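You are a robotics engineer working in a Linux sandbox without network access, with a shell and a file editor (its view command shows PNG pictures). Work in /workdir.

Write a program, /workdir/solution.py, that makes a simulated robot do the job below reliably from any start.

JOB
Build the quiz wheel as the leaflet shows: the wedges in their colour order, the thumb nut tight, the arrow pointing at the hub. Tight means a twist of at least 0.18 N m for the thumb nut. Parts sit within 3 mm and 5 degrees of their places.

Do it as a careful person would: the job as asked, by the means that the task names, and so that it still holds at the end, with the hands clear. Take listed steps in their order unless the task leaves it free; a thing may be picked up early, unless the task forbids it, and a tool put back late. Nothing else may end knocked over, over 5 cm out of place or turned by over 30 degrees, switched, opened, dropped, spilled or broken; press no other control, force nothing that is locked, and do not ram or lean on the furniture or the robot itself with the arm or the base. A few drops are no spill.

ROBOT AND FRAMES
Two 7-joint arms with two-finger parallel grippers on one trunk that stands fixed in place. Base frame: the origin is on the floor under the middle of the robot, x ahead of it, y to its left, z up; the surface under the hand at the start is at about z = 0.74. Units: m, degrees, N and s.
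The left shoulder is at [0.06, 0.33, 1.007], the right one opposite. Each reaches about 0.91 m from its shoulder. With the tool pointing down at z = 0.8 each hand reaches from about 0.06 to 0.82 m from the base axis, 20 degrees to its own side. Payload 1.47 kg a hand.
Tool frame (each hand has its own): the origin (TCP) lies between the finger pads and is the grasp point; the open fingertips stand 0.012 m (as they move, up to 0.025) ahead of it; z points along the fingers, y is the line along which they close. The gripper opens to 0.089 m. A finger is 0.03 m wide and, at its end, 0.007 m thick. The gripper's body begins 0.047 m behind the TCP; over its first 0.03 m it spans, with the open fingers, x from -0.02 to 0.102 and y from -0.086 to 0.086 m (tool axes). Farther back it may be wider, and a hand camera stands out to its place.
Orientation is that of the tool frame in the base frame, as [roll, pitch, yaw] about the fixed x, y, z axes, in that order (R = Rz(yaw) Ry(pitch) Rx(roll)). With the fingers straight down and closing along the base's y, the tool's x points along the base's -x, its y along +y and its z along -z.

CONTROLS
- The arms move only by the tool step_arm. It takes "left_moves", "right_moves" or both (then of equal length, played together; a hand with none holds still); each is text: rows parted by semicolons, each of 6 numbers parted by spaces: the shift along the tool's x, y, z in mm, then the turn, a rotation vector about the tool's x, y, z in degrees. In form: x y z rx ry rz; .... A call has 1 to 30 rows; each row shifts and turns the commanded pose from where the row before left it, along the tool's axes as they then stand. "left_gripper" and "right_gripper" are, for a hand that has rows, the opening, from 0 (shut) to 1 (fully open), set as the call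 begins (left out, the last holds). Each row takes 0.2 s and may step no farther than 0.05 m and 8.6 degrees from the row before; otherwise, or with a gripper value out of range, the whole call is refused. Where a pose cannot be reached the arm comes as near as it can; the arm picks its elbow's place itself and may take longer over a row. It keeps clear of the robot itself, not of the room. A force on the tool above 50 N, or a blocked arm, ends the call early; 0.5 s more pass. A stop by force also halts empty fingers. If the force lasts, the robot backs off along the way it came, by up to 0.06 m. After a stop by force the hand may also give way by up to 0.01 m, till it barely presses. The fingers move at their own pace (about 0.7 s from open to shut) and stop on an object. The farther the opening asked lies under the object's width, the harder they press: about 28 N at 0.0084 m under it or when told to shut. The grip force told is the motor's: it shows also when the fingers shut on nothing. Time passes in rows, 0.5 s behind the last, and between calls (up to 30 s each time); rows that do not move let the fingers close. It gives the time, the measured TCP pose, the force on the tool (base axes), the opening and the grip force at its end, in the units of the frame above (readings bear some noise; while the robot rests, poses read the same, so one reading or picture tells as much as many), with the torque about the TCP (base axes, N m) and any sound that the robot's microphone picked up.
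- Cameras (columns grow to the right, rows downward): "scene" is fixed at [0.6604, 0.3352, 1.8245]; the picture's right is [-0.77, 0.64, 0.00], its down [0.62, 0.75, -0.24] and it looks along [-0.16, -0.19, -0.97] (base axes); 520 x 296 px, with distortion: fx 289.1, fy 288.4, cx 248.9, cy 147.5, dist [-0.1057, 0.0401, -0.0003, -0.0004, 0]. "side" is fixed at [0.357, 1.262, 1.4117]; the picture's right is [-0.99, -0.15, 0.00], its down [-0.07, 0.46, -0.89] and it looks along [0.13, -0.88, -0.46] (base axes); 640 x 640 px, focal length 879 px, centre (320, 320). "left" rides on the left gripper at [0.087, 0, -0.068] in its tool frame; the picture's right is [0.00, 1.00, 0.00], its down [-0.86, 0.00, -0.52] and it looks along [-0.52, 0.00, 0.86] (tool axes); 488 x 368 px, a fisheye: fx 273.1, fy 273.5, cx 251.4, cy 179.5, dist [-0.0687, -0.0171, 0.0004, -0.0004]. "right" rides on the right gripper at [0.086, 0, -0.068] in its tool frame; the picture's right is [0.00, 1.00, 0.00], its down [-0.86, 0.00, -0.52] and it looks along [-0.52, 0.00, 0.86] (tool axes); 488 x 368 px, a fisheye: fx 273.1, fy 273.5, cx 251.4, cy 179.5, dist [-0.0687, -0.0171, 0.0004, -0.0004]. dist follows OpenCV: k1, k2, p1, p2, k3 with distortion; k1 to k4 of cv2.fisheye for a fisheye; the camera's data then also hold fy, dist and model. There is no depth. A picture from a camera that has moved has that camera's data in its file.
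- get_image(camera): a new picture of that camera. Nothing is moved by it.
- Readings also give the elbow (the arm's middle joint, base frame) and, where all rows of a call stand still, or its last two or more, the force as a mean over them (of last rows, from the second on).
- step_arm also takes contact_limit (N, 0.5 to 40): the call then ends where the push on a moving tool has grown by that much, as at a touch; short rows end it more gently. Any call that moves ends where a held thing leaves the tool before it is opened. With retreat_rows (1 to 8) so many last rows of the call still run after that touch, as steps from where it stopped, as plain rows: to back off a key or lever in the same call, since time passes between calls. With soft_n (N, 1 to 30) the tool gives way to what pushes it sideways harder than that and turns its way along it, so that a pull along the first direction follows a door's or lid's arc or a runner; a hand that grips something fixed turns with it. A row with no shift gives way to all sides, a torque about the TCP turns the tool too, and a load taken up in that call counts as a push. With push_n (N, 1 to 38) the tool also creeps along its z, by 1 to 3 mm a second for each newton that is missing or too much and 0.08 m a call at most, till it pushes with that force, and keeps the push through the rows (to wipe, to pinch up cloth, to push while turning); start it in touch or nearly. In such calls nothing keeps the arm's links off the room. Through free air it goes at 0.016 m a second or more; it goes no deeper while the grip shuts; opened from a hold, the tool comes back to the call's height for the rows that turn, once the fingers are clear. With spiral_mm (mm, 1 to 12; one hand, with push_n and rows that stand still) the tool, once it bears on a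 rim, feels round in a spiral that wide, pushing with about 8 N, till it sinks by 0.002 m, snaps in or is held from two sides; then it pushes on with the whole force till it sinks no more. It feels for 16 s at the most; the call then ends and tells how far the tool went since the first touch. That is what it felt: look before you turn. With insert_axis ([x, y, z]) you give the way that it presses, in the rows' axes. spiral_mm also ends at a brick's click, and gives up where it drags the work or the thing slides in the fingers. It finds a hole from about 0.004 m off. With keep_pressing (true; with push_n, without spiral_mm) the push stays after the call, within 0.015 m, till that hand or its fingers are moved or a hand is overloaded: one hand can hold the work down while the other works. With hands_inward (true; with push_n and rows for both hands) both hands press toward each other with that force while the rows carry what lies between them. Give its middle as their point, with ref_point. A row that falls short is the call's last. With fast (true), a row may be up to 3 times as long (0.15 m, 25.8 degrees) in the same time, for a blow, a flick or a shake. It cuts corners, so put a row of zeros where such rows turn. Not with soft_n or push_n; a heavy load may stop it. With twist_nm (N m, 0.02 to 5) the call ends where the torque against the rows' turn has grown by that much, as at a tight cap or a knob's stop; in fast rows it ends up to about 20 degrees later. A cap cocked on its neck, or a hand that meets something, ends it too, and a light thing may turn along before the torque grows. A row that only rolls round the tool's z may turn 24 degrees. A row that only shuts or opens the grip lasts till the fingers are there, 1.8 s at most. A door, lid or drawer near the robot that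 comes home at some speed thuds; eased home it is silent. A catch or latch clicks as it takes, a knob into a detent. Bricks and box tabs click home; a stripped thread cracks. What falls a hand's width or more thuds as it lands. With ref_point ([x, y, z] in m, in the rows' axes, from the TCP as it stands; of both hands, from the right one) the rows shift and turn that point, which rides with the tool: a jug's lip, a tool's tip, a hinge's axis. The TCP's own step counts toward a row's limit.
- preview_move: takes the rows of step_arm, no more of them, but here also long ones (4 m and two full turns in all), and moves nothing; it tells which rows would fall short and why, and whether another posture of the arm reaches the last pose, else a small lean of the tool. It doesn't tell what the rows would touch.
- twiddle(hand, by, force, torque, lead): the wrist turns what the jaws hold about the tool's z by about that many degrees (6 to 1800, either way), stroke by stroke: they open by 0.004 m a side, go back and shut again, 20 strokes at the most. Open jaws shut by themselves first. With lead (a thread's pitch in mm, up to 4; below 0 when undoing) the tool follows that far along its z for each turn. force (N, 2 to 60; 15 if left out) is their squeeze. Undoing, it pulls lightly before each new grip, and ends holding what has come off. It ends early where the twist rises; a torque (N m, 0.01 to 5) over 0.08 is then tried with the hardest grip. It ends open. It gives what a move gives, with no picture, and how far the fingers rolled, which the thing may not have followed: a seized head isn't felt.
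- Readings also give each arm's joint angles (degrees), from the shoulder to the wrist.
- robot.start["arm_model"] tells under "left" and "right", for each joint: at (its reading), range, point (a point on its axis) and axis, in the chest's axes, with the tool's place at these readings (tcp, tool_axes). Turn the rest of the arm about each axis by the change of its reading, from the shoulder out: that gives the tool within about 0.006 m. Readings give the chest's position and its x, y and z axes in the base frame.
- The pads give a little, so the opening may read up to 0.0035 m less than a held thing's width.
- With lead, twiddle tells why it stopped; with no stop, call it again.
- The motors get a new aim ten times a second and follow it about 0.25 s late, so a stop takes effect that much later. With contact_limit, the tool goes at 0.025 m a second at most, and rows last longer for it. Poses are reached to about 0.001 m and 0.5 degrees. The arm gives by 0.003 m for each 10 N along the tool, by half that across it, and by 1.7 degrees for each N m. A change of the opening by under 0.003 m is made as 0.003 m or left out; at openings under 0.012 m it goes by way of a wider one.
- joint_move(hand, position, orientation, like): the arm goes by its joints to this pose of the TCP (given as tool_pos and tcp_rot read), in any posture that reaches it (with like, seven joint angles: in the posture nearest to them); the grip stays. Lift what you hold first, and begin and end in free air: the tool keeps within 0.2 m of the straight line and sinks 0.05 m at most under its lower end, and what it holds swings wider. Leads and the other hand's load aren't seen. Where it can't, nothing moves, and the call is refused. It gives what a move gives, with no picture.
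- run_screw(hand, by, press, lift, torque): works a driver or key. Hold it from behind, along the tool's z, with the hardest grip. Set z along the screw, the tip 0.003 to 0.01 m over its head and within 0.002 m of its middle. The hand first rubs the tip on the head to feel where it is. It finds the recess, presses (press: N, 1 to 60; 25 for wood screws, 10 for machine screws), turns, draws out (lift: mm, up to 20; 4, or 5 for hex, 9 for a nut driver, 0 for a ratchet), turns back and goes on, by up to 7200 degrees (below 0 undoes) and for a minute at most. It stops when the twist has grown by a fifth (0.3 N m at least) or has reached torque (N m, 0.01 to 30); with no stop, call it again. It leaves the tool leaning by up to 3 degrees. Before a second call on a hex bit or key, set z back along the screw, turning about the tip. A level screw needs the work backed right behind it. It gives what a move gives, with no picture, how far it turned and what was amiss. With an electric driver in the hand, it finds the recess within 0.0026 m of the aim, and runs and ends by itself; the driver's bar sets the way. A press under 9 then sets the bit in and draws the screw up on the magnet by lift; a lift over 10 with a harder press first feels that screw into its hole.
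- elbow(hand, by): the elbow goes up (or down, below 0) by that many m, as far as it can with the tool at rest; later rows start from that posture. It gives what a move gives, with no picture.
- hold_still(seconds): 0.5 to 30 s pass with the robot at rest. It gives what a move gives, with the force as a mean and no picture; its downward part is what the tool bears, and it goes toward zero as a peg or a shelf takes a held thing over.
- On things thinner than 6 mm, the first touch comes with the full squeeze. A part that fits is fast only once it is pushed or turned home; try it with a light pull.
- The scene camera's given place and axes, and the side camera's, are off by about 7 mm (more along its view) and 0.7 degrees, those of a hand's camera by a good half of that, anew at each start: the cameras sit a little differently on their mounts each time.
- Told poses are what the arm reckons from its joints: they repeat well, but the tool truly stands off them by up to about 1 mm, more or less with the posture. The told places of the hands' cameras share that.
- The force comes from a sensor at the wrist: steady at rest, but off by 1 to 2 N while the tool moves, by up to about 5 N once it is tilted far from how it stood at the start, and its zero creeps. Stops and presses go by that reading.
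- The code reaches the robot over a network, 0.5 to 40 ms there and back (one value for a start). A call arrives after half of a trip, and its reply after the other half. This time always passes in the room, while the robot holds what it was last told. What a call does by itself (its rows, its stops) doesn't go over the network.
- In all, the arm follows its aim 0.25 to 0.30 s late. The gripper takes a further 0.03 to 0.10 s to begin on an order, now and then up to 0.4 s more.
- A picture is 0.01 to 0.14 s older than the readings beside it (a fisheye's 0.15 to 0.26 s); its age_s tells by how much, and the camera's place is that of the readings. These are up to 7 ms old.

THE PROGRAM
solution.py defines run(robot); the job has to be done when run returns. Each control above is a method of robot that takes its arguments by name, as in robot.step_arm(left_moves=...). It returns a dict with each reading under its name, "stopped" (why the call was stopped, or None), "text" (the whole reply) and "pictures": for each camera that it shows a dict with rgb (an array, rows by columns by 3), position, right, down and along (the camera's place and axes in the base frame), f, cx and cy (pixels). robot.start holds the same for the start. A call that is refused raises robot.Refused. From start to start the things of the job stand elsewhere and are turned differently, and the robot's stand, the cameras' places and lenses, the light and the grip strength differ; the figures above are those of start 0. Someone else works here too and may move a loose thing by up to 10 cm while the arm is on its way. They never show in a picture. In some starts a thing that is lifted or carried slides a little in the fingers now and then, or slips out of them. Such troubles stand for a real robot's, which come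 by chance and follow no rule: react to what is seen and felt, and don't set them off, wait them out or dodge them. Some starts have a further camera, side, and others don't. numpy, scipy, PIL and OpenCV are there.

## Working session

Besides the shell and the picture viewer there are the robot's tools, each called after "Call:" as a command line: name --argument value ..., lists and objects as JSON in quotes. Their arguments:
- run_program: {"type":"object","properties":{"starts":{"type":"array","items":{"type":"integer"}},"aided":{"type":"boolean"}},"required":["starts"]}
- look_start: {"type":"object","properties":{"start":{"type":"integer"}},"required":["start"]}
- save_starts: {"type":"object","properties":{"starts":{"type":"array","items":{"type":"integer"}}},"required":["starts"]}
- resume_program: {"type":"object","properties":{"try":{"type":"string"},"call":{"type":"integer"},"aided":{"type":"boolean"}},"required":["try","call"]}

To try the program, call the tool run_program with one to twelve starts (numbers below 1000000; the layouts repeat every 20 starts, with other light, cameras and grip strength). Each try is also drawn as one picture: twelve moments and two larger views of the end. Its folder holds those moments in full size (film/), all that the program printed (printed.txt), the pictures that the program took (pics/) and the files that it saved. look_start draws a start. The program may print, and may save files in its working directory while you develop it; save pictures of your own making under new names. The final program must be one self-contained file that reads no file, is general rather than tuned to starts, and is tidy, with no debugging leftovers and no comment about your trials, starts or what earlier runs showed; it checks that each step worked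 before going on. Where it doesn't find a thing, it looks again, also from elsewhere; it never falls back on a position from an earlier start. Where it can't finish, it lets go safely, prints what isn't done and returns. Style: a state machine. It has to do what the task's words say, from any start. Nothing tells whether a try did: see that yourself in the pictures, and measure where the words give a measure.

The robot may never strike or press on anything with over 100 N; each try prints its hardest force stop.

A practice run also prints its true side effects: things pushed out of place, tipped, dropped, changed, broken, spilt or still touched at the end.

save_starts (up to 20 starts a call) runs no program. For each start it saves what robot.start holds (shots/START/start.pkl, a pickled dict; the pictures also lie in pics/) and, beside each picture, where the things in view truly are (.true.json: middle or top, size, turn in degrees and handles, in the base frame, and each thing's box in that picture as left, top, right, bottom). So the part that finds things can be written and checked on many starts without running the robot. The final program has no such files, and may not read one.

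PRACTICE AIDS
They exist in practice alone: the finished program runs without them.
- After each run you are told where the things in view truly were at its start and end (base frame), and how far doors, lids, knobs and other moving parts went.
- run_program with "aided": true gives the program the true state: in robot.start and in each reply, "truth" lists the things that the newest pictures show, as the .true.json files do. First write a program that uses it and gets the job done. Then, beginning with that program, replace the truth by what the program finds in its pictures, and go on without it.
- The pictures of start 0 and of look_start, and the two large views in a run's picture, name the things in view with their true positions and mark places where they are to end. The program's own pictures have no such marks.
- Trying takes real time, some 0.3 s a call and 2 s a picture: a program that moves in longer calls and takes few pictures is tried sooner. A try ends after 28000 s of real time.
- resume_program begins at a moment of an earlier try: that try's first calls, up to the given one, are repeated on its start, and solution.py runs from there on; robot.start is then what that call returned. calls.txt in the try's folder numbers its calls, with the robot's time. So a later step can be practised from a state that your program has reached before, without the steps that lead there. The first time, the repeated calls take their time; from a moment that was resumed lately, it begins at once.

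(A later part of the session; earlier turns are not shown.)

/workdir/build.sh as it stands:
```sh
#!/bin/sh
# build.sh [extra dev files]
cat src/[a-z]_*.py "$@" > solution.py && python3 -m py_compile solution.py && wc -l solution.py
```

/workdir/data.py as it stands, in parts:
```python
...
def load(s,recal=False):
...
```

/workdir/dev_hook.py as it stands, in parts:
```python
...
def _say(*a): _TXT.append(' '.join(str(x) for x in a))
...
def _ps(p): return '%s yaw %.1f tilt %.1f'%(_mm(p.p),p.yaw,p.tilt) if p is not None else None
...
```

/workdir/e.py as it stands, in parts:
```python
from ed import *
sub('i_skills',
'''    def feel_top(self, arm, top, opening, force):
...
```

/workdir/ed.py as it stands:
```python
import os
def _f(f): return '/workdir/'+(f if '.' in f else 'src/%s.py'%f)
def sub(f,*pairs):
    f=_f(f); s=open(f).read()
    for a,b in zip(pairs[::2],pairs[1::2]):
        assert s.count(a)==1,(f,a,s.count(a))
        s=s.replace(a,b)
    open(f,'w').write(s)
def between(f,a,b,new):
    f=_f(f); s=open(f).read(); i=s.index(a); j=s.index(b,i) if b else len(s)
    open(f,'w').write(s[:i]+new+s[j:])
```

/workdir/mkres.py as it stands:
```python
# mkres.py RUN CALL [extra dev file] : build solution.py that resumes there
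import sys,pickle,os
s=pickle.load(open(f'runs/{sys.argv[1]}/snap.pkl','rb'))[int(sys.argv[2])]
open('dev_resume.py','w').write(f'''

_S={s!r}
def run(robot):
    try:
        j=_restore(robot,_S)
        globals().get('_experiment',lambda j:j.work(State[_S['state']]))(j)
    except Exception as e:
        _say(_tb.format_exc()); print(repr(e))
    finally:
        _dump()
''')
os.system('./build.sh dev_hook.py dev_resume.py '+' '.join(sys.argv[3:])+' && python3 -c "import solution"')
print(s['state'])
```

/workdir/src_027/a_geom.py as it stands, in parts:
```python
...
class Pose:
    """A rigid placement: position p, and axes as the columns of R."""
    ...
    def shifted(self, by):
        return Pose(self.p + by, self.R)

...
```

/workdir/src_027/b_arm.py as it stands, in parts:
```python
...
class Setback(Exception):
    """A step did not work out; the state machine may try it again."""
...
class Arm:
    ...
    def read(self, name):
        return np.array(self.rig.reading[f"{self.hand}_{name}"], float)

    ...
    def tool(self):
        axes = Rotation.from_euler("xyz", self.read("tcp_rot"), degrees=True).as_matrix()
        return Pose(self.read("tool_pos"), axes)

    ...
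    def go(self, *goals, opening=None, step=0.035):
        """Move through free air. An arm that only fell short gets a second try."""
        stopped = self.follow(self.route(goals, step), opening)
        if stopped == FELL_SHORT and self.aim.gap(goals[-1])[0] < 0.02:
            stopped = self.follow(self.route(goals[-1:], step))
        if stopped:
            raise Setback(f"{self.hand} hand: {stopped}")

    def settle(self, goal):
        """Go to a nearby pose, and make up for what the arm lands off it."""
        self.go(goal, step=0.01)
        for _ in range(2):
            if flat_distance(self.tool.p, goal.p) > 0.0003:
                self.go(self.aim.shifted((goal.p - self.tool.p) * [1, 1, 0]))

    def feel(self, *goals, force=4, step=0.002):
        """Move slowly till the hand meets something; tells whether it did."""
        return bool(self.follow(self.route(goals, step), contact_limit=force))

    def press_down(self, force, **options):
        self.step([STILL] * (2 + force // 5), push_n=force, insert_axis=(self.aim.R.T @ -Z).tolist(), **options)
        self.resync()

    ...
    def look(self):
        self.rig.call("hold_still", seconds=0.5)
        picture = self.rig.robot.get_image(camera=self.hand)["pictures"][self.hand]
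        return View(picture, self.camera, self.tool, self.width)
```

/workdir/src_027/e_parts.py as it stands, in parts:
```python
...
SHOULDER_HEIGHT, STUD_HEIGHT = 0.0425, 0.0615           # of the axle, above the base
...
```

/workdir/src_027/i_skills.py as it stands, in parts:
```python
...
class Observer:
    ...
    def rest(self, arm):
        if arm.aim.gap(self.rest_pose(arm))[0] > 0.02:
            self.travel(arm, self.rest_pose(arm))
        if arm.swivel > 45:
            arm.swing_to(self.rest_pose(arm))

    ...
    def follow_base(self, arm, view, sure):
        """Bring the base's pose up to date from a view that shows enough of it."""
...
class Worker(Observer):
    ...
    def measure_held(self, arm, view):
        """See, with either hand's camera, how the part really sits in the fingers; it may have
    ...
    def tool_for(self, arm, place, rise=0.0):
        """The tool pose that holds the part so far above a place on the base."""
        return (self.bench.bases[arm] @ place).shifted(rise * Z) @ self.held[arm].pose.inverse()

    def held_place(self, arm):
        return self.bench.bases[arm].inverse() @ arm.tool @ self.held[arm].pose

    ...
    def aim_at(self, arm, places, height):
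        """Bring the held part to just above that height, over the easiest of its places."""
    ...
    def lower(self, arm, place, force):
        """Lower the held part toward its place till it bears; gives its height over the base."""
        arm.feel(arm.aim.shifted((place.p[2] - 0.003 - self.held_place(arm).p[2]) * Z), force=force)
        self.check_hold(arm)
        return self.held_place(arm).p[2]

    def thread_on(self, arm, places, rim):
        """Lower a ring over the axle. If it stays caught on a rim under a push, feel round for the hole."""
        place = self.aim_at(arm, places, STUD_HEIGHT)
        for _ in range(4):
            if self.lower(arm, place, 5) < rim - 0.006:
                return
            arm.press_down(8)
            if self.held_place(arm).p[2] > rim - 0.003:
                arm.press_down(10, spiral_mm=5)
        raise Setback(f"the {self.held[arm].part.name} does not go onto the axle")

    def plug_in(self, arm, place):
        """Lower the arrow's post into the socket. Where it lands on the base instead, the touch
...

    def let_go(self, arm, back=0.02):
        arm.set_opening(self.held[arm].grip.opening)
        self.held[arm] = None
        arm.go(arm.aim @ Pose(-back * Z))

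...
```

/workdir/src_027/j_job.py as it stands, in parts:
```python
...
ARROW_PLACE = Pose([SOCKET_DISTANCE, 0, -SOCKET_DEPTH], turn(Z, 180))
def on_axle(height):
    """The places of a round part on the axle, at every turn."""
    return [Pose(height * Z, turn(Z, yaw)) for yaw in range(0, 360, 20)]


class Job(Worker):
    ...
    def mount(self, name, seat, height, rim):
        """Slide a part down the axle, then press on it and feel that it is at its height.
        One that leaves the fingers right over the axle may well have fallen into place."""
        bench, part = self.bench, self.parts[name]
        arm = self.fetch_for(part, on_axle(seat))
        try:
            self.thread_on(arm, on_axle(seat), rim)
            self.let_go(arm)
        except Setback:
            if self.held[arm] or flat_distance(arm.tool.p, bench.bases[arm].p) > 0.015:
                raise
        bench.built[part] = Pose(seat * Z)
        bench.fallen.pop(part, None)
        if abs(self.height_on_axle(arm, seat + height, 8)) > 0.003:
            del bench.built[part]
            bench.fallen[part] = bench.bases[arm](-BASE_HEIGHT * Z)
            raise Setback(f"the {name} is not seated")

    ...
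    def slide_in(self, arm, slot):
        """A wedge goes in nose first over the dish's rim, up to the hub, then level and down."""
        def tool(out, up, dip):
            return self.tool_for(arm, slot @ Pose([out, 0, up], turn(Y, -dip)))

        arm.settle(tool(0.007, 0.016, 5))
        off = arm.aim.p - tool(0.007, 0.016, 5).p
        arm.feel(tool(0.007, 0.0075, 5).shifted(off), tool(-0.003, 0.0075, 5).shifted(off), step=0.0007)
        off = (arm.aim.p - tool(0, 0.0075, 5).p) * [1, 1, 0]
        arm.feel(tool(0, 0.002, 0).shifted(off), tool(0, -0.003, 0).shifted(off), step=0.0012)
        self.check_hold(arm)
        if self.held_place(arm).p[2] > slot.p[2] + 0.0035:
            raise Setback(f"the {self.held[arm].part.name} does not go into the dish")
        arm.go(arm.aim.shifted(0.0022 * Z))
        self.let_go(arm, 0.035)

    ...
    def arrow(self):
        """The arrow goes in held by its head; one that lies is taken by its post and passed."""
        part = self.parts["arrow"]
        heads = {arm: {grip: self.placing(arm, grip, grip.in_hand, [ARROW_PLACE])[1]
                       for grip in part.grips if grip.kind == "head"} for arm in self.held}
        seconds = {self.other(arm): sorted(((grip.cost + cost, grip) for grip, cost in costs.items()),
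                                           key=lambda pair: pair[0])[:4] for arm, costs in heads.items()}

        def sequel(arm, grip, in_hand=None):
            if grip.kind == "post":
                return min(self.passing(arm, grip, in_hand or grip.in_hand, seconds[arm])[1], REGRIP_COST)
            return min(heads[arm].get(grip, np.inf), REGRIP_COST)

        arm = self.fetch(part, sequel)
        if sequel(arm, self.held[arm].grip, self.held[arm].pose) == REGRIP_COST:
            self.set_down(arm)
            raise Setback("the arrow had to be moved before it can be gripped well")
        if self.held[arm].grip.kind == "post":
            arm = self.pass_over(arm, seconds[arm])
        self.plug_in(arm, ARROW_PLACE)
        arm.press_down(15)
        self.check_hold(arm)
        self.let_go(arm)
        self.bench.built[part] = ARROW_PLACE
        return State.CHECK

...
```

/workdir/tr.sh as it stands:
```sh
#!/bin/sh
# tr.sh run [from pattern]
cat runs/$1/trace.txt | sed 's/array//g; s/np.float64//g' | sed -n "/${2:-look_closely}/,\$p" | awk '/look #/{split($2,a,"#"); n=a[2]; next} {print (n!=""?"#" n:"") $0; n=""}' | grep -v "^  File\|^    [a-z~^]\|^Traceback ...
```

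```bash
cd /workdir && cat > t55.py <<'E'
import glob,re,numpy as np,sys
rows=[]
for run in sorted(sum((glob.glob('runs/%s*'%p) for p in sys.argv[1:]),[])):
    L=open(run+'/trace.txt').read().replace('array','').split('\n'); prev=None
    for k,l in enumerate(L):
        if l.startswith('  let_go') and 'wedge' in l and 'contact_limit' in L[k-2]:
            z=float(re.search(r'\[(.*?)\]',l).group(1).split()[2]); Fz=float(re.findall(r'\[(.*?)\]',l)[1].split()[2])
            fw=next((x for x in L[k:k+9] if x.startswith('  follow_wheel')),None)
            if not fw: continue
            d=eval(fw[fw.index('{'):]); n=max(d); a={i:[float(x) for x in v.split('/')] for i,v in d.items()}
            if 0<n<7 and n-1 in a: rows.append((z,Fz,'touch' in L[k-1],a[n][0]-a[n-1][0],a[n][1],run[-3:],n))
R=np.array([r[:5] for r in rows],float)
for lo,hi in((0,16.5),(16.5,17.5),(17.5,18.5),(18.5,25)):
    m=(R[:,0]>=lo)&(R[:,0]<hi)
    if m.any(): print(lo,hi,m.sum(),'touch %.2f'%R[m,2].mean(),'gap pct',np.percentile(R[m,3],[0,10,50,90,100]).round(1),'n>2.5:',(R[m,3]>2.5).sum())
print([r for r in rows if r[3]>2.5])
E
python3 t55.py 022 024 027;  ./tr.sh 027_start161 "STATE ARROW" 200 | grep -v "look_closely\|plan_grip\|fit take" | head -40
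```

```text
0 16.5 16 touch 0.00 gap pct [-0.5  0.   2.7  6.4  8.6] n>2.5: 9
16.5 17.5 22 touch 0.00 gap pct [0.1 0.4 1.4 4.9 7.3] n>2.5: 6
17.5 18.5 98 touch 1.00 gap pct [-0.8 -0.3  0.5  1.7  3.1] n>2.5: 4
18.5 25 89 touch 1.00 gap pct [-1.  -0.2  0.5  1.7  2.2] n>2.5: 0
[(16.2, 0.6, False, 8.6, 3.6, '122', 5), (16.0, 0.2, False, 6.5, 2.5, '126', 3), (15.6, 0.4, False, 4.7, -5.3, '126', 6), (16.8, 0.3, False, 4.6, 0.5, '129', 3), (16.8, 2.1, False, 4.3999999999999995, -1.6, '129', 5), (18.1, -0.5, True, 3.1, 0.2, '139', 5), (16.1, 0.4, False, 6.3, 4.5, '147', 4), (18.4, -0.5, True, 2.6000000000000005, -1.2, '148', 1), (16.5, 0.3, False, 7.3, 1.0, '155', 4), (17.0, -0.4, False, 4.1, 0.4, '155', 5), (16.1, 1.1, False, 2.7, -1.3, '161', 5), (15.7, 1.1, False, 6.4, 1.4, '162', 3), (16.4, 0.5, False, 6.1, 3.2, '162', 4), (15.8, 0.4, False, 2.6, -4.0, '166', 6), (18.0, -0.2, True, 2.6, -1.8, '169', 6), (16.5, 1.7, False, 5.0, -2.2, '171', 4), (18.4, -0.2, True, 2.9, -1.2, '177', 1), (16.5, 0.4, False, 4.9, -1.6, '177', 2), (16.2, 0.4, False, 2.9, -4.9, '177', 3)]
STATE ARROW call 579 t 1077.2
#100  overlook call 587 cpu 3.1 (([ 398., -184.,  740.]), '[ 448.3 -189.   751.5] yaw 5.3 tilt 0.0', {'arrow': [([ 352., -339.,  765.])]})
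   call 602 step_arm right {'contact_limit': 4} ->  [ 324.  -358.5  778.6] F [0.1, -0.6, 0.5] T [0.08, 0.02, -0.01] w 0.0256 t 1127.4
  take call 603 cpu 0.1 ('arrow', 0.012, ([-0.1,  0. ,  0.1]))
#104   fit measure_held arrow sup 0.82 n91 moved [-1.7 -0.2  2.1] [ 1.2 -1.2  1.4]
  measure_held call 609 cpu 0.6 (([-1.2,  0.7, -1.1]), ([ 0.2, -1.2, -1.8]), 0.012)
   call 613 step_arm left {'contact_limit': 4} ->  [ 416.2 -101.   922.5] F [-0.3, -0.1, 0.1] T [0.04, 0.01, -0.01] w 0.0416 t 1152.9
  take call 614 cpu 0.1 ('arrow', 0.028, ([-0.2,  0. ,  0.3]))
  let_go arrow [ -22.4 -271.4  113.2] yaw 1.2 tilt 53.5 F [ 1.7 -1.9  1.7] call 614
#106   fit measure_held arrow sup 0.76 n115 moved [-3.2  1.9 -4.7] [ 0.2 -1.8 -1.7]
  measure_held call 623 cpu 0.2 (([-1.3, -2.1,  5. ]), ([0.2, 1.8, 1.7]), 0.028)
   fit follow_base group2 sup 0.84 n190 moved [-0.4  1.3 -0. ] [-0.  0. -0.]
   call 627 step_arm left {'contact_limit': 4} -> row 5 (left): touch [570.8 104.3 848.8] F [-0.6, 0.0, 0.7] T [0.02, -0.06, 0.02] w 0.028 t 1180.9
   call 628 step_arm left {'push_n': 8} ->  [570.8 104.2 848.7] F [-1.1, 0.5, 7.6] T [0.13, 0.12, 0.01] w 0.028 t 1182.0
   SHORT call 629 left 1 from [570.8 104.2 856.7] yaw 1.2 tilt 178.1 goal [570.8 104.2 856.7] yaw 1.2 tilt 178.1 at [570.2 104.3 851.1] yaw 1.2 tilt 178.1 joints [33.3, 25.5, -11.2, 103.0, 7.2, 53.8, 
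   call 634 step_arm left {'contact_limit': 4} -> row 5 (left): touch [571.  104.1 848.7] F [-0.5, -0.2, 0.7] T [0.07, -0.03, 0.01] w 0.028 t 1188.2
   call 635 step_arm left {'push_n': 8} ->  [571.5 104.  848.4] F [-1.5, 0.7, 7.9] T [0.12, 0.14, 0.01] w 0.028 t 1189.3
   SHORT call 636 left 1 from [571.5 104.  856.4] yaw 1.2 tilt 178.0 goal [571.5 104.  856.4] yaw 1.2 tilt 178.0 at [570.4 104.1 851.3] yaw 1.2 tilt 178.1 joints [33.2, 25.5, -11.0, 102.9, 7.1, 53.9, 
   call 640 step_arm left {'contact_limit': 4} -> row 4 (left): touch [568.5 103.9 848.8] F [0.0, -0.4, 0.6] T [0.03, -0.03, 0.02] w 0.028 t 1194.4
   call 641 step_arm left {'push_n': 8} ->  [569.5 103.6 848.7] F [-1.2, 0.6, 8.0] T [0.09, 0.11, 0.0] w 0.028 t 1195.6
   SHORT call 642 left 1 from [569.5 103.6 856.7] yaw 1.2 tilt 178.2 goal [569.5 103.6 856.7] yaw 1.2 tilt 178.2 at [568.6 103.6 851.4] yaw 1.2 tilt 178.1 joints [33.2, 25.2, -10.8, 103.3, 7.0, 53.7, 
   call 645 step_arm left {'contact_limit': 4} -> row 5 (left): touch [572.4 103.3 848.6] F [-0.2, -0.2, 0.6] T [0.05, -0.02, 0.02] w 0.028 t 1199.9
   call 646 step_arm left {'push_n': 8} ->  [572.9 103.3 848.6] F [-1.8, 0.6, 8.3] T [0.06, 0.17, 0.01] w 0.028 t 1201.0
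   SHORT call 647 left 1 from [572.9 103.3 856.6] yaw 1.2 tilt 178.1 goal [572.9 103.3 856.6] yaw 1.2 tilt 178.1 at [571.9 103.5 851.6] yaw 1.2 tilt 178.1 joints [32.9, 25.7, -10.7, 102.5, 6.9, 54.1, 
   call 652 step_arm left {'contact_limit': 4} -> row 5 (left): touch [571.1 102.8 849. ] F [-0.3, -0.1, 1.0] T [0.03, 0.0, 0.01] w 0.028 t 1207.3
   call 653 step_arm left {'push_n': 8} ->  [571.8 102.4 848.9] F [-2.0, 0.7, 8.2] T [0.06, 0.15, 0.0] w 0.028 t 1208.4
   SHORT call 654 left 1 from [571.8 102.4 856.9] yaw 1.2 tilt 178.0 goal [571.8 102.4 856.9] yaw 1.2 tilt 178.0 at [570.7 102.6 851.7] yaw 1.2 tilt 178.1 joints [32.8, 25.6, -10.5, 102.6, 6.8, 54.0, 
   call 659 step_arm left {'contact_limit': 4} -> row 5 (left): touch [571.2 105.8 848.5] F [-0.4, 0.0, 0.8] T [0.04, -0.04, 0.02] w 0.028 t 1214.6
   call 660 step_arm left {'push_n': 8} ->  [571.8 105.3 848.6] F [-1.4, 0.6, 8.2] T [0.11, 0.18, 0.01] w 0.028 t 1215.7
   SHORT call 661 left 1 from [571.8 105.3 856.6] yaw 1.2 tilt 178.0 goal [571.8 105.3 856.6] yaw 1.2 tilt 178.0 at [570.5 105.5 851.5] yaw 1.2 tilt 178.1 joints [32.5, 25.3, -10.4, 103.0, 6.7, 53.8, 
SETBACK ARROW the arrow does not go into its socket
#107   fit follow_base group2 sup 0.85 n269 moved [ 0.9 -1.5  0.1] [-0.   0.   0.1]
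  follow_wheel call 671 cpu 0.5 {0: '-5.0/1.1', 1: '-4.7/-0.6', 2: '-6.0/1.1', 3: '-7.2/2.4', 4: '-7.0/1.9', 5: '-5.8/2.4', 6: '-6.1/3.0', 7: '-6.1/2.3'}
STATE ARROW call 671 t 1231.1
#108   fit measure_held arrow sup 0.81 n114 moved [-0.9 -0.  -0.5] [-0.3  2.  -0.1]
  measure_held call 676 cpu 0.2 (([-5.3, -1.9,  6.4]), ([-0. , -0.2,  1.8]), 0.028)
   fit follow_base group2 sup 0.88 n193 moved [-0.8  1.5 -0. ] [-0.   0.  -0.1]
   call 680 step_arm left {'contact_limit': 4} -> row 6 (left): touch [571.  104.3 847.3] F [-0.9, 0.1, 0.3] T [0.05, 0.0, 0.01] w 0.028 t 1250.3
   call 681 step_arm left {'push_n': 8} ->  [570.5 104.5 840.5] F [-0.4, -0.3, -0.1] T [0.03, -0.05, 0.02] w 0.028 t 1251.5
   call 682 step_arm left {'push_n': 15} ->  [572.1 104.3 832. ] F [-5.5, 2.6, 16.3] T [0.25, 0.43, -0.06] w 0.028 t 1253.0
```

```bash
cd /workdir && python3 - <<'E'
from ed import *
sub('j_job','''        arm.settle(tool(0.007, 0.016, 5))
        off = arm.aim.p - tool(0.007, 0.016, 5).p
        arm.feel(tool(0.007, 0.0075, 5).shifted(off), tool(-0.003, 0.0075, 5).shifted(off), step=0.0007)
''','''        arm.settle(tool(0.014, 0.016, 5))
        off = arm.aim.p - tool(0.014, 0.016, 5).p
        if not arm.feel(tool(0.014, 0.0075, 5).shifted(off), step=0.0012):
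            arm.feel(tool(-0.003, 0.0075, 5).shifted(off), step=0.0007)
''','tool(0, -0.003, 0).shifted(off), step=0.0012)','tool(0, -0.009, 0).shifted(off), step=0.0012)',
'''        arm.go(arm.aim.shifted(0.0022 * Z))
''','''        arm.go(arm.aim.shifted(0.0025 * Z))     # or the opening fingertips would drag it along
''')
E
cat > dev_x.py <<'E'


def _experiment(j):
    arm=j.left; j.rest(j.right); place=ARROW_PLACE
    j.aim_at(arm,[place],0)
    for dx,dy in ((0,0),(.003,0),(-.003,0),(0,.003),(.002,-.002),(-.004,-.002)):
        arm.settle(j.tool_for(arm,place@Pose([dx,dy,0]),0.004-place.p[2]))
        _say('XX',dx,dy,j.lower(arm,place,4)); arm.press_down(8)
        if j.held_place(arm).p[2]>-.008: arm.press_down(10,spiral_mm=5)
        _say('XX ->',_ps(j.held_place(arm)))
        arm.go(arm.aim.shifted((0.02-j.held_place(arm).p[2])*Z),step=.005)
        v=arm.look(); j.measure_held(arm,v); j.follow_base(arm,v,.3)
E
python3 mkres.py 027_start161 671 dev_x.py
```

```text
2095 solution.py
ARROW
```

Call:
resume_program --try "027_start161" --call 671 --aided true

```text
start 161: the program ran to its end; ended at 1348 s after 62 calls; force stops 0; side effects: wheel pointer is still touched; picture: runs/028_start161/film.png
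truly, at the start (base frame, m): quiz wheel base middle [0.458, 0.106, 0.782], turned -90.0 degrees; bearing collar middle [0.454, -0.03, 0.754], turned 118.0 degrees; wheel dish middle [0.488, -0.186, 0.767], turned 95.0 degrees; blue wedge middle [0.6, 0.402, 0.761], turned 28.0 degrees; yellow wedge middle [0.584, 0.269, 0.761], turned -17.0 degrees; red wedge middle [0.313, 0.294, 0.761], turned -10.0 degrees; green wedge middle [0.361, 0.388, 0.761], turned -84.0 degrees; blue wedge middle [0.459, 0.388, 0.761], turned -99.0 degrees; yellow wedge middle [0.427, 0.281, 0.761], turned 164.0 degrees; red wedge middle [0.505, 0.575, 0.757], turned 142.0 degrees; green wedge middle [0.313, 0.564, 0.753], turned -62.0 degrees; hub disc middle [0.347, -0.048, 0.756], turned 154.0 degrees; arrow pointer middle [0.312, -0.348, 0.753], turned -42.0 degrees; thumb nut middle [0.34, -0.196, 0.76], turned -110.0 degrees; wheel parts board middle [0.448, -0.189, 0.758], turned -85.0 degrees; wedge board middle [0.46, 0.388, 0.744], turned -90.0 degrees
truly, at the end (base frame, m): quiz wheel base middle [0.458, 0.105, 0.782], turned -90.0 degrees; bearing collar middle [0.443, 0.105, 0.768], turned -120.0 degrees; wheel dish middle [0.442, 0.105, 0.789], turned 131.0 degrees; blue wedge middle [0.385, 0.112, 0.792], turned 85.0 degrees; yellow wedge middle [0.406, 0.15, 0.792], turned 40.0 degrees; red wedge middle [0.436, 0.048, 0.792], turned 176.0 degrees; green wedge middle [0.487, 0.142, 0.792], turned -49.0 degrees; blue wedge middle [0.499, 0.099, 0.792], turned -95.0 degrees; yellow wedge middle [0.478, 0.06, 0.792], turned -139.0 degrees; red wedge middle [0.448, 0.162, 0.792], turned -5.0 degrees; green wedge middle [0.397, 0.069, 0.792], turned 130.0 degrees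; hub disc middle [0.442, 0.105, 0.81], turned -164.0 degrees; arrow pointer middle [0.547, 0.105, 0.818], turned -90.0 degrees; thumb nut middle [0.443, 0.105, 0.822], turned -153.0 degrees; quiz wheel leaflet middle [0.802, 0.163, 0.873], turned -79.0 degrees; wedge board middle [0.46, 0.388, 0.744], turned -90.0 degrees
```

```bash
cd /workdir && ./tr.sh 028_start161 "XX" 250 | grep -v "SHORT\|fit measure" | sed 's/step_arm left//; s/ T \[.*//' ; grep -n "leaflet" -r runs/027_start161/printed.txt | head -2; python3 - <<'E'
import pickle,glob
for run in sorted(glob.glob('/workdir/runs/027*')):
    L=pickle.load(open(run+'/log.pkl','rb'))
    print(run[-3:],sorted({(tuple(t['centre']),t['yaw']) for tag,h,r,*m in L for t in r['truth'] if 'leaflet' in t['name']}))
E
```

```text
XX 0 0 -0.002083926253212229
   call 684  {'push_n': 8} ->  [569.9 104.2 837.3] F [-0.3, -0.4, 0.1]
XX -> [121.2   0.4 -11.7] yaw 179.8 tilt 0.2
  measure_held call 687 cpu 0.2 (([-6. , -1.8,  6.4]), ([-0.1, -0.6,  1.9]), 0.028)
   fit follow_base group2 sup 0.88 n195 moved [-0.4  0.4 -0. ] [-0.  0. -0.]
   call 691  {'contact_limit': 4} -> row 4 (left): touch [567.6 104.6 849.1] F [-0.1, -0.1, 0.8]
XX 0.003 0 -0.00010599527047670809
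   call 692  {'push_n': 8} ->  [568.6 104.2 848.9] F [-2.2, 0.6, 8.3]
   call 693  {'push_n': 10, 'spiral_mm': 5} -> row 4 (left): it sank and bears again, or is held from two sides [566.9 104.6 832.2] F [0.3, 0.0, 1.0]
      text: the left tool went since the first touch: [-0.0013, 0.0004, -0.0166]
XX -> [122.7  -0.3 -17.2] yaw 179.2 tilt 2.9
  measure_held call 696 cpu 0.2 (([-7.3, -2. ,  6.5]), ([-0. , -1.8,  2. ]), 0.028)
   fit follow_base group2 sup 0.92 n184 moved [ 0.1 -0.1 -0. ] [-0.   0.  -0.1]
   call 700  {'contact_limit': 4} -> row 5 (left): touch [573.1 103.2 849.2] F [0.2, -0.2, 0.6]
XX -0.003 0 -0.00018536850447406494
   call 701  {'push_n': 8} ->  [573.4 103.  849.1] F [-1.3, 0.7, 8.0]
   call 702  {'push_n': 10, 'spiral_mm': 5} ->  [567.6 102.4 848.7] F [0.7, -2.1, 7.3]
      text: the left tool went since the first touch: [-0.0057, -0.0008, -0.0004]
XX -> [120.4  -1.9  -0.8] yaw 179.6 tilt 0.7
  measure_held call 706 cpu 0.3 (([-6.5, -1. ,  6.1]), ([-0.8, -1.1,  1. ]), 0.028)
   fit follow_base group2 sup 0.87 n188 moved [ 0.4 -0.  -0. ] [-0.   0.   0.1]
   call 710  {'contact_limit': 4} -> row 4 (left): touch [570.6 100.7 848.7] F [-0.1, 0.0, 0.5]
XX 0 0.003 -0.00023426032863617385
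   call 711  {'push_n': 8} ->  [571.8 100.3 848.3] F [-2.1, 1.2, 7.9]
   call 712  {'push_n': 10, 'spiral_mm': 5} -> row 4 (left): it sank and bears again, or is held from two sides [569.6 105.7 831.6] F [-0.4, -0.2, 1.1]
      text: the left tool went since the first touch: [-0.0022, 0.0057, -0.0168]
XX -> [123.2  -0.2 -17.5] yaw -180.0 tilt 2.2
  measure_held call 715 cpu 0.2 (([-8.7, -1.4,  5.9]), ([-0.7, -2.9,  0.6]), 0.028)
   fit follow_base group2 sup 0.91 n188 moved [-0.3  0.  -0. ] [-0.   0.   0.1]
   call 719  {'contact_limit': 4} -> row 13 (left): touch [568.3 104.3 831.6] F [0.4, -1.0, 1.2]
XX 0.002 -0.002 -0.017358734698971257
   call 720  {'push_n': 8} ->  [569.2 104.2 831.6] F [-2.0, 0.3, 7.1]
XX -> [121.2   0.4 -17.3] yaw 179.8 tilt 0.3
  measure_held call 724 cpu 0.2 (([-8.4, -1.2,  5.6]), ([-0.8, -3.1,  0.3]), 0.028)
   fit follow_base group2 sup 0.87 n189 moved [ 0.4 -0.1 -0. ] [-0.   0.  -0.1]
   call 728  {'contact_limit': 4} -> row 5 (left): touch [574.7 105.1 848.6] F [-0.4, -0.1, 0.8]
XX -0.004 -0.002 -9.113256917786527e-05
   call 729  {'push_n': 8} ->  [574.8 105.  848.6] F [-1.5, 0.6, 7.9]
   call 730  {'push_n': 10, 'spiral_mm': 5} -> row 4 (left): it sank and bears again, or is held from two sides [567.2 103.9 831.6] F [-0.1, -0.1, 0.6]
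      text: the left tool went since the first touch: [-0.0076, -0.001, -0.0168]
XX -> [121.8  -0.4 -17.2] yaw 179.7 tilt 1.7
  measure_held call 733 cpu 0.2 (([-8.7, -1.5,  5.1]), ([-0.5, -3.6, -0.1]), 0.028)
   fit follow_base group2 sup 0.93 n186 moved [-0.6 -0.2 -0. ] [-0.  0.  0.]
160 [((0.89, 0.175, 0.873), -95.0)]
161 [((0.802, 0.163, 0.873), -79.0)]
162 [((0.837, -0.079, 0.873), -76.0)]
165 [((0.776, -0.016, 0.873), -76.0)]
166 [((0.854, -0.045, 0.873), -93.0)]
168 [((0.926, -0.019, 0.873), -90.0)]
169 [((0.869, -0.079, 0.873), -97.0)]
171 [((0.96, -0.004, 0.873), -94.0)]
174 [((0.864, 0.116, 0.873), -75.0)]
176 [((0.731, 0.105, 0.873), -90.0)]
177 [((0.886, 0.088, 0.873), -79.0)]
179 [((0.767, -0.006, 0.873), -88.0)]
```

```bash
cd /workdir && cp src/i_skills.py i_pattern.bak && python3 - <<'E'
from ed import *
between('i_skills','    def thread_on(','    def let_go(','''    def join(self, arm, places, top, rim):
        """Lower the held part from that top height into its place, round the axle or in the socket.
        If it stays caught on a rim under a push, feel round for the hole."""
        place = self.aim_at(arm, places, top)
        for _ in range(3):
            if self.lower(arm, place, 5) < rim - 0.006:
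                return
            arm.press_down(8)
            if self.held_place(arm).p[2] > rim - 0.003:
                arm.press_down(10, spiral_mm=5)
        if self.lower(arm, place, 5) > rim - 0.006:
            raise Setback(f"the {self.held[arm].part.name} does not go into its place")

''')
sub('j_job','self.thread_on(arm, on_axle(seat), rim)','self.join(arm, on_axle(seat), STUD_HEIGHT, rim)','self.plug_in(arm, ARROW_PLACE)','self.join(arm, [ARROW_PLACE], 0, 0)')
E
grep -h "spiral_mm" runs/02[247]*/trace.txt | wc -l;  grep -c "spiral_mm" runs/02[247]*/trace.txt | grep -v ":0"; grep -h -B3 -A3 "spiral_mm" runs/02[247]*/trace.txt | sed 's/step_arm //; s/ T \[.*//' | cut -c1-170 | head -50
```

```text
5
runs/024_start140/trace.txt:1
runs/024_start158/trace.txt:1
runs/027_start160/trace.txt:1
runs/027_start162/trace.txt:1
runs/027_start169/trace.txt:1
   fit follow_base group1 sup 1.00 n163 moved [ 0.3 -0.  -0. ] [0. 0. 0.]
   call 79 right {'contact_limit': 5} -> row 15 (right): touch [548.8  42.7 829.7] F [0.1, -0.2, 0.1]
   call 80 right {'push_n': 8} ->  [549.   42.8 829.3] F [-3.4, -3.3, 8.8]
   call 81 right {'push_n': 10, 'spiral_mm': 5} -> row 4 (right): it sank and bears again, or is held from two sides [548.2  42.1 788. ] F [-0.1, -0.6, 1.0]
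      text: the right tool went since the first touch: [-0.001, -0.0011, -0.0411]
   call 82 right {'contact_limit': 5} -> row 3 (right): touch [548.1  42.1 787.9] F [0.1, -0.3, 0.3]
  let_go collar [ 0.1  0.2 -0.1] yaw 40.4 tilt 3.2 F [ 0.1 -0.3  0.3] call 82
--
   fit follow_base group1 sup 1.00 n167 moved [ 0.2 -0.2  0. ] [-0.  -0.   0.1]
   call 111 right {'contact_limit': 5} -> row 15 (right): touch [422.5  35.1 832.8] F [0.3, -0.4, -0.8]
   call 112 right {'push_n': 8} ->  [422.9  35.4 832.4] F [-3.1, -1.8, 9.4]
   call 113 right {'push_n': 10, 'spiral_mm': 5} -> row 4 (right): it sank and bears again, or is held from two sides [420.7  33.7 791.1] F [-0.9, -0.3, -0.3]
      text: the right tool went since the first touch: [-0.0022, -0.0016, -0.041]
   call 114 right {'contact_limit': 5} -> row 3 (right): touch [420.7  33.7 791.1] F [-0.6, -0.3, -0.4]
  let_go collar [0.4 0.3 0.4] yaw 19.9 tilt 3.6 F [-0.6 -0.3 -0.4] call 114
--
   fit follow_base group1 sup 1.00 n173 moved [ 0.  -0.1 -0. ] [ 0.  0. -0.]
   call 81 right {'contact_limit': 5} -> row 15 (right): touch [549.5  43.4 830. ] F [0.0, -0.2, 0.1]
   call 82 right {'push_n': 8} ->  [550.   44.3 828.4] F [-2.6, -0.7, 6.5]
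   call 83 right {'push_n': 10, 'spiral_mm': 5} -> row 4 (right): it sank and bears again, or is held from two sides [550.   44.1 822.5] F [-1.1, -0.7, 1.0]
      text: the right tool went since the first touch: [-0.0003, -0.0001, -0.0054]
   call 84 right {'contact_limit': 5} -> row 3 (right): touch [550.   44.1 822.7] F [-0.2, -0.2, 0.2]
  let_go collar [ 1.2  1.  34.4] yaw 40.2 tilt 0.9 F [-0.2 -0.2  0.2] call 84
--
   fit follow_base group1 sup 0.99 n153 moved [ 0.4  0.2 -0. ] [0. 0. 0.]
   call 80 right {'contact_limit': 5} -> row 14 (right): touch [513.6 -84.5 830.5] F [-0.3, 0.4, 0.3]
   call 81 right {'push_n': 8} ->  [514.1 -84.5 829.5] F [-2.9, -1.0, 7.1]
   call 82 right {'push_n': 10, 'spiral_mm': 5} -> row 4 (right): it sank and bears again, or is held from two sides [512.4 -84.9 788.9] F [-0.4, 0.6, 0.3]
      text: the right tool went since the first touch: [-0.0019, -0.0006, -0.0406]
   call 83 right {'contact_limit': 5} -> row 3 (right): touch [512.4 -84.8 788.9] F [-0.1, 0.3, 0.2]
  let_go collar [ 0.6  0.1 -0.1] yaw -0.2 tilt 3.6 F [-0.1  0.3  0.2] call 83
--
   fit follow_base group1 sup 0.84 n45 moved [ 0. -0. -0.] [0.  0.  0.3]
   call 189 right {'contact_limit': 5} -> row 15 (right): touch [485.2 -64.2 840.6] F [-0.4, 0.4, -1.9]
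   call 190 right {'push_n': 8} ->  [485.6 -63.9 840.5] F [-2.7, -2.0, 7.8]
   call 191 right {'push_n': 10, 'spiral_mm': 5} -> row 4 (right): it sank and bears again, or is held from two sides [481.1 -66.3 809.2] F [-0.3, 0.2, -1.5]
      text: the right tool went since the first touch: [-0.0045, -0.0023, -0.0314]
   call 192 right {'contact_limit': 5} -> row 3 (right): touch [481.2 -66.3 809.3] F [0.0, 0.3, -1.9]
  let_go dish [-1.4 -0.5 11.7] yaw 60.7 tilt 3.8 F [ 0.   0.3 -1.9] call 192
```

```bash
cd /workdir && python3 - <<'E'
from ed import *
sub('i_skills','''        for _ in range(3):
            if self.lower(arm, place, 5) < rim''','''        for _ in range(2):
            if self.lower(arm, place, 5) < rim''')
E
grep -n "STATE ARROW" runs/024_start{151,140}/trace.txt; grep -n "STATE" runs/027_start162/trace.txt | sed -n 4,12p; python3 mkres.py 027_start161 579
```

```text
runs/024_start151/trace.txt:341:STATE ARROW call 554 t 1034.9
runs/024_start140/trace.txt:311:STATE ARROW call 502 t 955.5
75:STATE WEDGES call 126 t 227.7
97:STATE WEDGES call 162 t 284.8
118:STATE WEDGES call 197 t 345.7
139:STATE WEDGES call 231 t 400.5
160:STATE WEDGES call 266 t 458.3
188:STATE WEDGES call 316 t 542.3
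199:STATE WEDGES call 332 t 577.0
212:STATE WEDGES call 351 t 620.3
233:STATE WEDGES call 386 t 677.7
2067 solution.py
ARROW
```

Call:
resume_program --try "027_start161" --call 579 --aided true

```text
start 161: the program ran to its end; ended at 1240 s after 76 calls; force stops 0; side effects: none; picture: runs/029_start161/film.png
truly, at the start (base frame, m): quiz wheel base middle [0.458, 0.106, 0.782], turned -90.0 degrees; bearing collar middle [0.454, -0.03, 0.754], turned 118.0 degrees; wheel dish middle [0.488, -0.186, 0.767], turned 95.0 degrees; blue wedge middle [0.6, 0.402, 0.761], turned 28.0 degrees; yellow wedge middle [0.584, 0.269, 0.761], turned -17.0 degrees; red wedge middle [0.313, 0.294, 0.761], turned -10.0 degrees; green wedge middle [0.361, 0.388, 0.761], turned -84.0 degrees; blue wedge middle [0.459, 0.388, 0.761], turned -99.0 degrees; yellow wedge middle [0.427, 0.281, 0.761], turned 164.0 degrees; red wedge middle [0.505, 0.575, 0.757], turned 142.0 degrees; green wedge middle [0.313, 0.564, 0.753], turned -62.0 degrees; hub disc middle [0.347, -0.048, 0.756], turned 154.0 degrees; arrow pointer middle [0.312, -0.348, 0.753], turned -42.0 degrees; thumb nut middle [0.34, -0.196, 0.76], turned -110.0 degrees; wheel parts board middle [0.448, -0.189, 0.758], turned -85.0 degrees; wedge board middle [0.46, 0.388, 0.744], turned -90.0 degrees
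truly, at the end (base frame, m): quiz wheel base middle [0.458, 0.105, 0.782], turned -90.0 degrees; bearing collar middle [0.443, 0.105, 0.768], turned -120.0 degrees; wheel dish middle [0.442, 0.105, 0.789], turned 131.0 degrees; blue wedge middle [0.385, 0.112, 0.792], turned 85.0 degrees; yellow wedge middle [0.406, 0.15, 0.792], turned 40.0 degrees; red wedge middle [0.436, 0.048, 0.792], turned 176.0 degrees; green wedge middle [0.487, 0.142, 0.792], turned -49.0 degrees; blue wedge middle [0.499, 0.099, 0.792], turned -95.0 degrees; yellow wedge middle [0.478, 0.06, 0.792], turned -139.0 degrees; red wedge middle [0.448, 0.162, 0.792], turned -5.0 degrees; green wedge middle [0.397, 0.069, 0.792], turned 130.0 degrees; hub disc middle [0.442, 0.105, 0.81], turned -164.0 degrees; arrow pointer middle [0.546, 0.105, 0.781], turned -90.0 degrees; thumb nut middle [0.443, 0.105, 0.822], turned -153.0 degrees; wedge board middle [0.46, 0.388, 0.744], turned -90.0 degrees; wheel parts board middle [0.448, -0.189, 0.758], turned -85.0 degrees
The wheel is built.
```

```bash
cd /workdir && ./tr.sh 029_start161 "STATE" 200 | sed 's/step_arm //; s/ T \[.*//' | tail -16; python3 mkres.py 027_start162 386
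```

```text
  let_go arrow [ -22.5 -270.2  111.9] yaw 1.6 tilt 52.4 F [-1.  -2.1  2.2] call 626
#11   fit measure_held arrow sup 0.81 n127 moved [-1.1  2.1 -5.5] [-0.3 -5.5 -0.8]
  measure_held call 635 cpu 0.3 (([ 4.9, -1.8,  4.4]), ([-0.3,  5.5,  0.8]), 0.028)
   fit follow_base group2 sup 0.84 n175 moved [-0.6  1.3 -0. ] [-0.  0. -0.]
   call 637 left {'contact_limit': 5} -> row 5 (left): touch [568.8 103.3 848.6] F [-0.1, 0.0, 1.0]
   call 638 left {'push_n': 8} ->  [570.  103.1 848.5] F [-2.3, 1.1, 8.9]
   call 639 left {'push_n': 10, 'spiral_mm': 5} -> row 4 (left): it sank and bears again, or is held from two sides [570.7 103.4 832. ] F [-0.2, -0.1, 0.9]
      text: the left tool went since the first touch: [0.0008, 0.0003, -0.0164]
   call 640 left {'contact_limit': 5} -> row 4 (left): touch [570.8 103.4 832. ] F [-0.3, -0.1, 0.9]
   call 641 left {'push_n': 15} ->  [571.6 103.2 831.5] F [-5.7, 2.4, 15.6]
  let_go arrow [129.5   0.3 -15.7] yaw 179.6 tilt 3.2 F [-5.7  2.4 15.6] call 641
   SHORT call 643 left 1 from [572.4 103.  851.5] yaw -0.1 tilt 177.6 goal [572.4 103.  851.5] yaw -0.1 tilt 177.6 at [571.8 103.  843.3] yaw -0.1 tilt 177.9 joints [33.0, 26.7, -10.6, 102.4, 6.5, 53.
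STATE CHECK call 644 t 1225.6
#12   fit follow_base group2 sup 0.91 n233 moved [ 0.5 -1.6  0. ] [-0.  0. -0.]
  follow_wheel call 648 cpu 0.7 {0: '-5.4/1.0', 1: '-4.5/-0.9', 2: '-6.1/1.1', 3: '-6.8/2.2', 4: '-7.5/2.2', 5: '-5.6/2.6', 6: '-5.9/2.4', 7: '-5.7/1.5'}
#14   fit check arrow sup 0.77 n214 moved [-1.   2.8  0.9] [ 1.7 -1.6 -0.3]
2067 solution.py
WEDGES
```

Call:
resume_program --try "027_start162" --call 386 --aided true

```text
start 162: the program ran to its end; ended at 1084 s after 205 calls; force stops 0; side effects: none; picture: runs/030_start162/film.png
truly, at the start (base frame, m): quiz wheel base middle [0.529, -0.085, 0.782], turned -94.0 degrees; bearing collar middle [0.538, -0.241, 0.758], turned 85.0 degrees; wheel dish middle [0.543, -0.38, 0.767], turned 94.0 degrees; blue wedge middle [0.606, 0.178, 0.761], turned -93.0 degrees; yellow wedge middle [0.604, 0.078, 0.761], turned -92.0 degrees; red wedge middle [0.368, 0.085, 0.761], turned 91.0 degrees; green wedge middle [0.41, 0.182, 0.761], turned -86.0 degrees; blue wedge middle [0.508, 0.18, 0.761], turned -100.0 degrees; yellow wedge middle [0.506, 0.08, 0.761], turned -94.0 degrees; red wedge middle [0.511, 0.316, 0.761], turned 169.0 degrees; green wedge middle [0.4, 0.359, 0.753], turned -63.0 degrees; hub disc middle [0.383, -0.352, 0.756], turned 94.0 degrees; arrow pointer middle [0.406, -0.231, 0.749], turned 94.0 degrees; thumb nut middle [0.388, -0.422, 0.76], turned 94.0 degrees; wedge board middle [0.509, 0.18, 0.744], turned -91.0 degrees
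truly, at the end (base frame, m): quiz wheel base middle [0.529, -0.085, 0.782], turned -94.0 degrees; bearing collar middle [0.514, -0.084, 0.768], turned 75.0 degrees; wheel dish middle [0.514, -0.084, 0.789], turned 123.0 degrees; blue wedge middle [0.458, -0.071, 0.792], turned 79.0 degrees; yellow wedge middle [0.604, 0.078, 0.761], turned -92.0 degrees; red wedge middle [0.367, 0.083, 0.761], turned 90.0 degrees; green wedge middle [0.563, -0.054, 0.792], turned -58.0 degrees; blue wedge middle [0.508, 0.18, 0.761], turned -100.0 degrees; yellow wedge middle [0.485, -0.034, 0.792], turned 32.0 degrees; red wedge middle [0.528, -0.028, 0.792], turned -13.0 degrees; green wedge middle [0.468, -0.117, 0.792], turned 131.0 degrees; hub disc middle [0.383, -0.352, 0.756], turned 94.0 degrees; arrow pointer middle [0.406, -0.231, 0.749], turned 94.0 degrees; thumb nut middle [0.388, -0.422, 0.76], turned 94.0 degrees; wheel parts board middle [0.503, -0.383, 0.758], turned -86.0 degrees; wedge board middle [0.509, 0.18, 0.744], turned -91.0 degrees
Setback while trying to lay the wedges in their colour order: the red wedge does not go into the dish.
Setback while trying to lay the wedges in their colour order: the red wedge does not go into the dish.
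Setback while trying to lay the wedges in their colour order: the red wedge does not go into the dish.
Setback while trying to lay the wedges in their colour order: the red wedge does not go into the dish.
Setback while trying to lay the wedges in their colour order: the red wedge does not go into the dish.
Setback while trying to lay the wedges in their colour order: the red wedge does not go into the dish.
Setback while trying to lay the wedges in their colour order: the red wedge does not go into the dish.
Setback while trying to lay the wedges in their colour order: the red wedge does not go into the dish.
Setback while trying to lay the wedges in their colour order: the red wedge does not go into the dish.
Not done: lay the wedges in their colour order; put the hub disc on; start the thumb nut on its thread; tighten the thumb nut; stand the arrow in its socket; check the finished wheel
```

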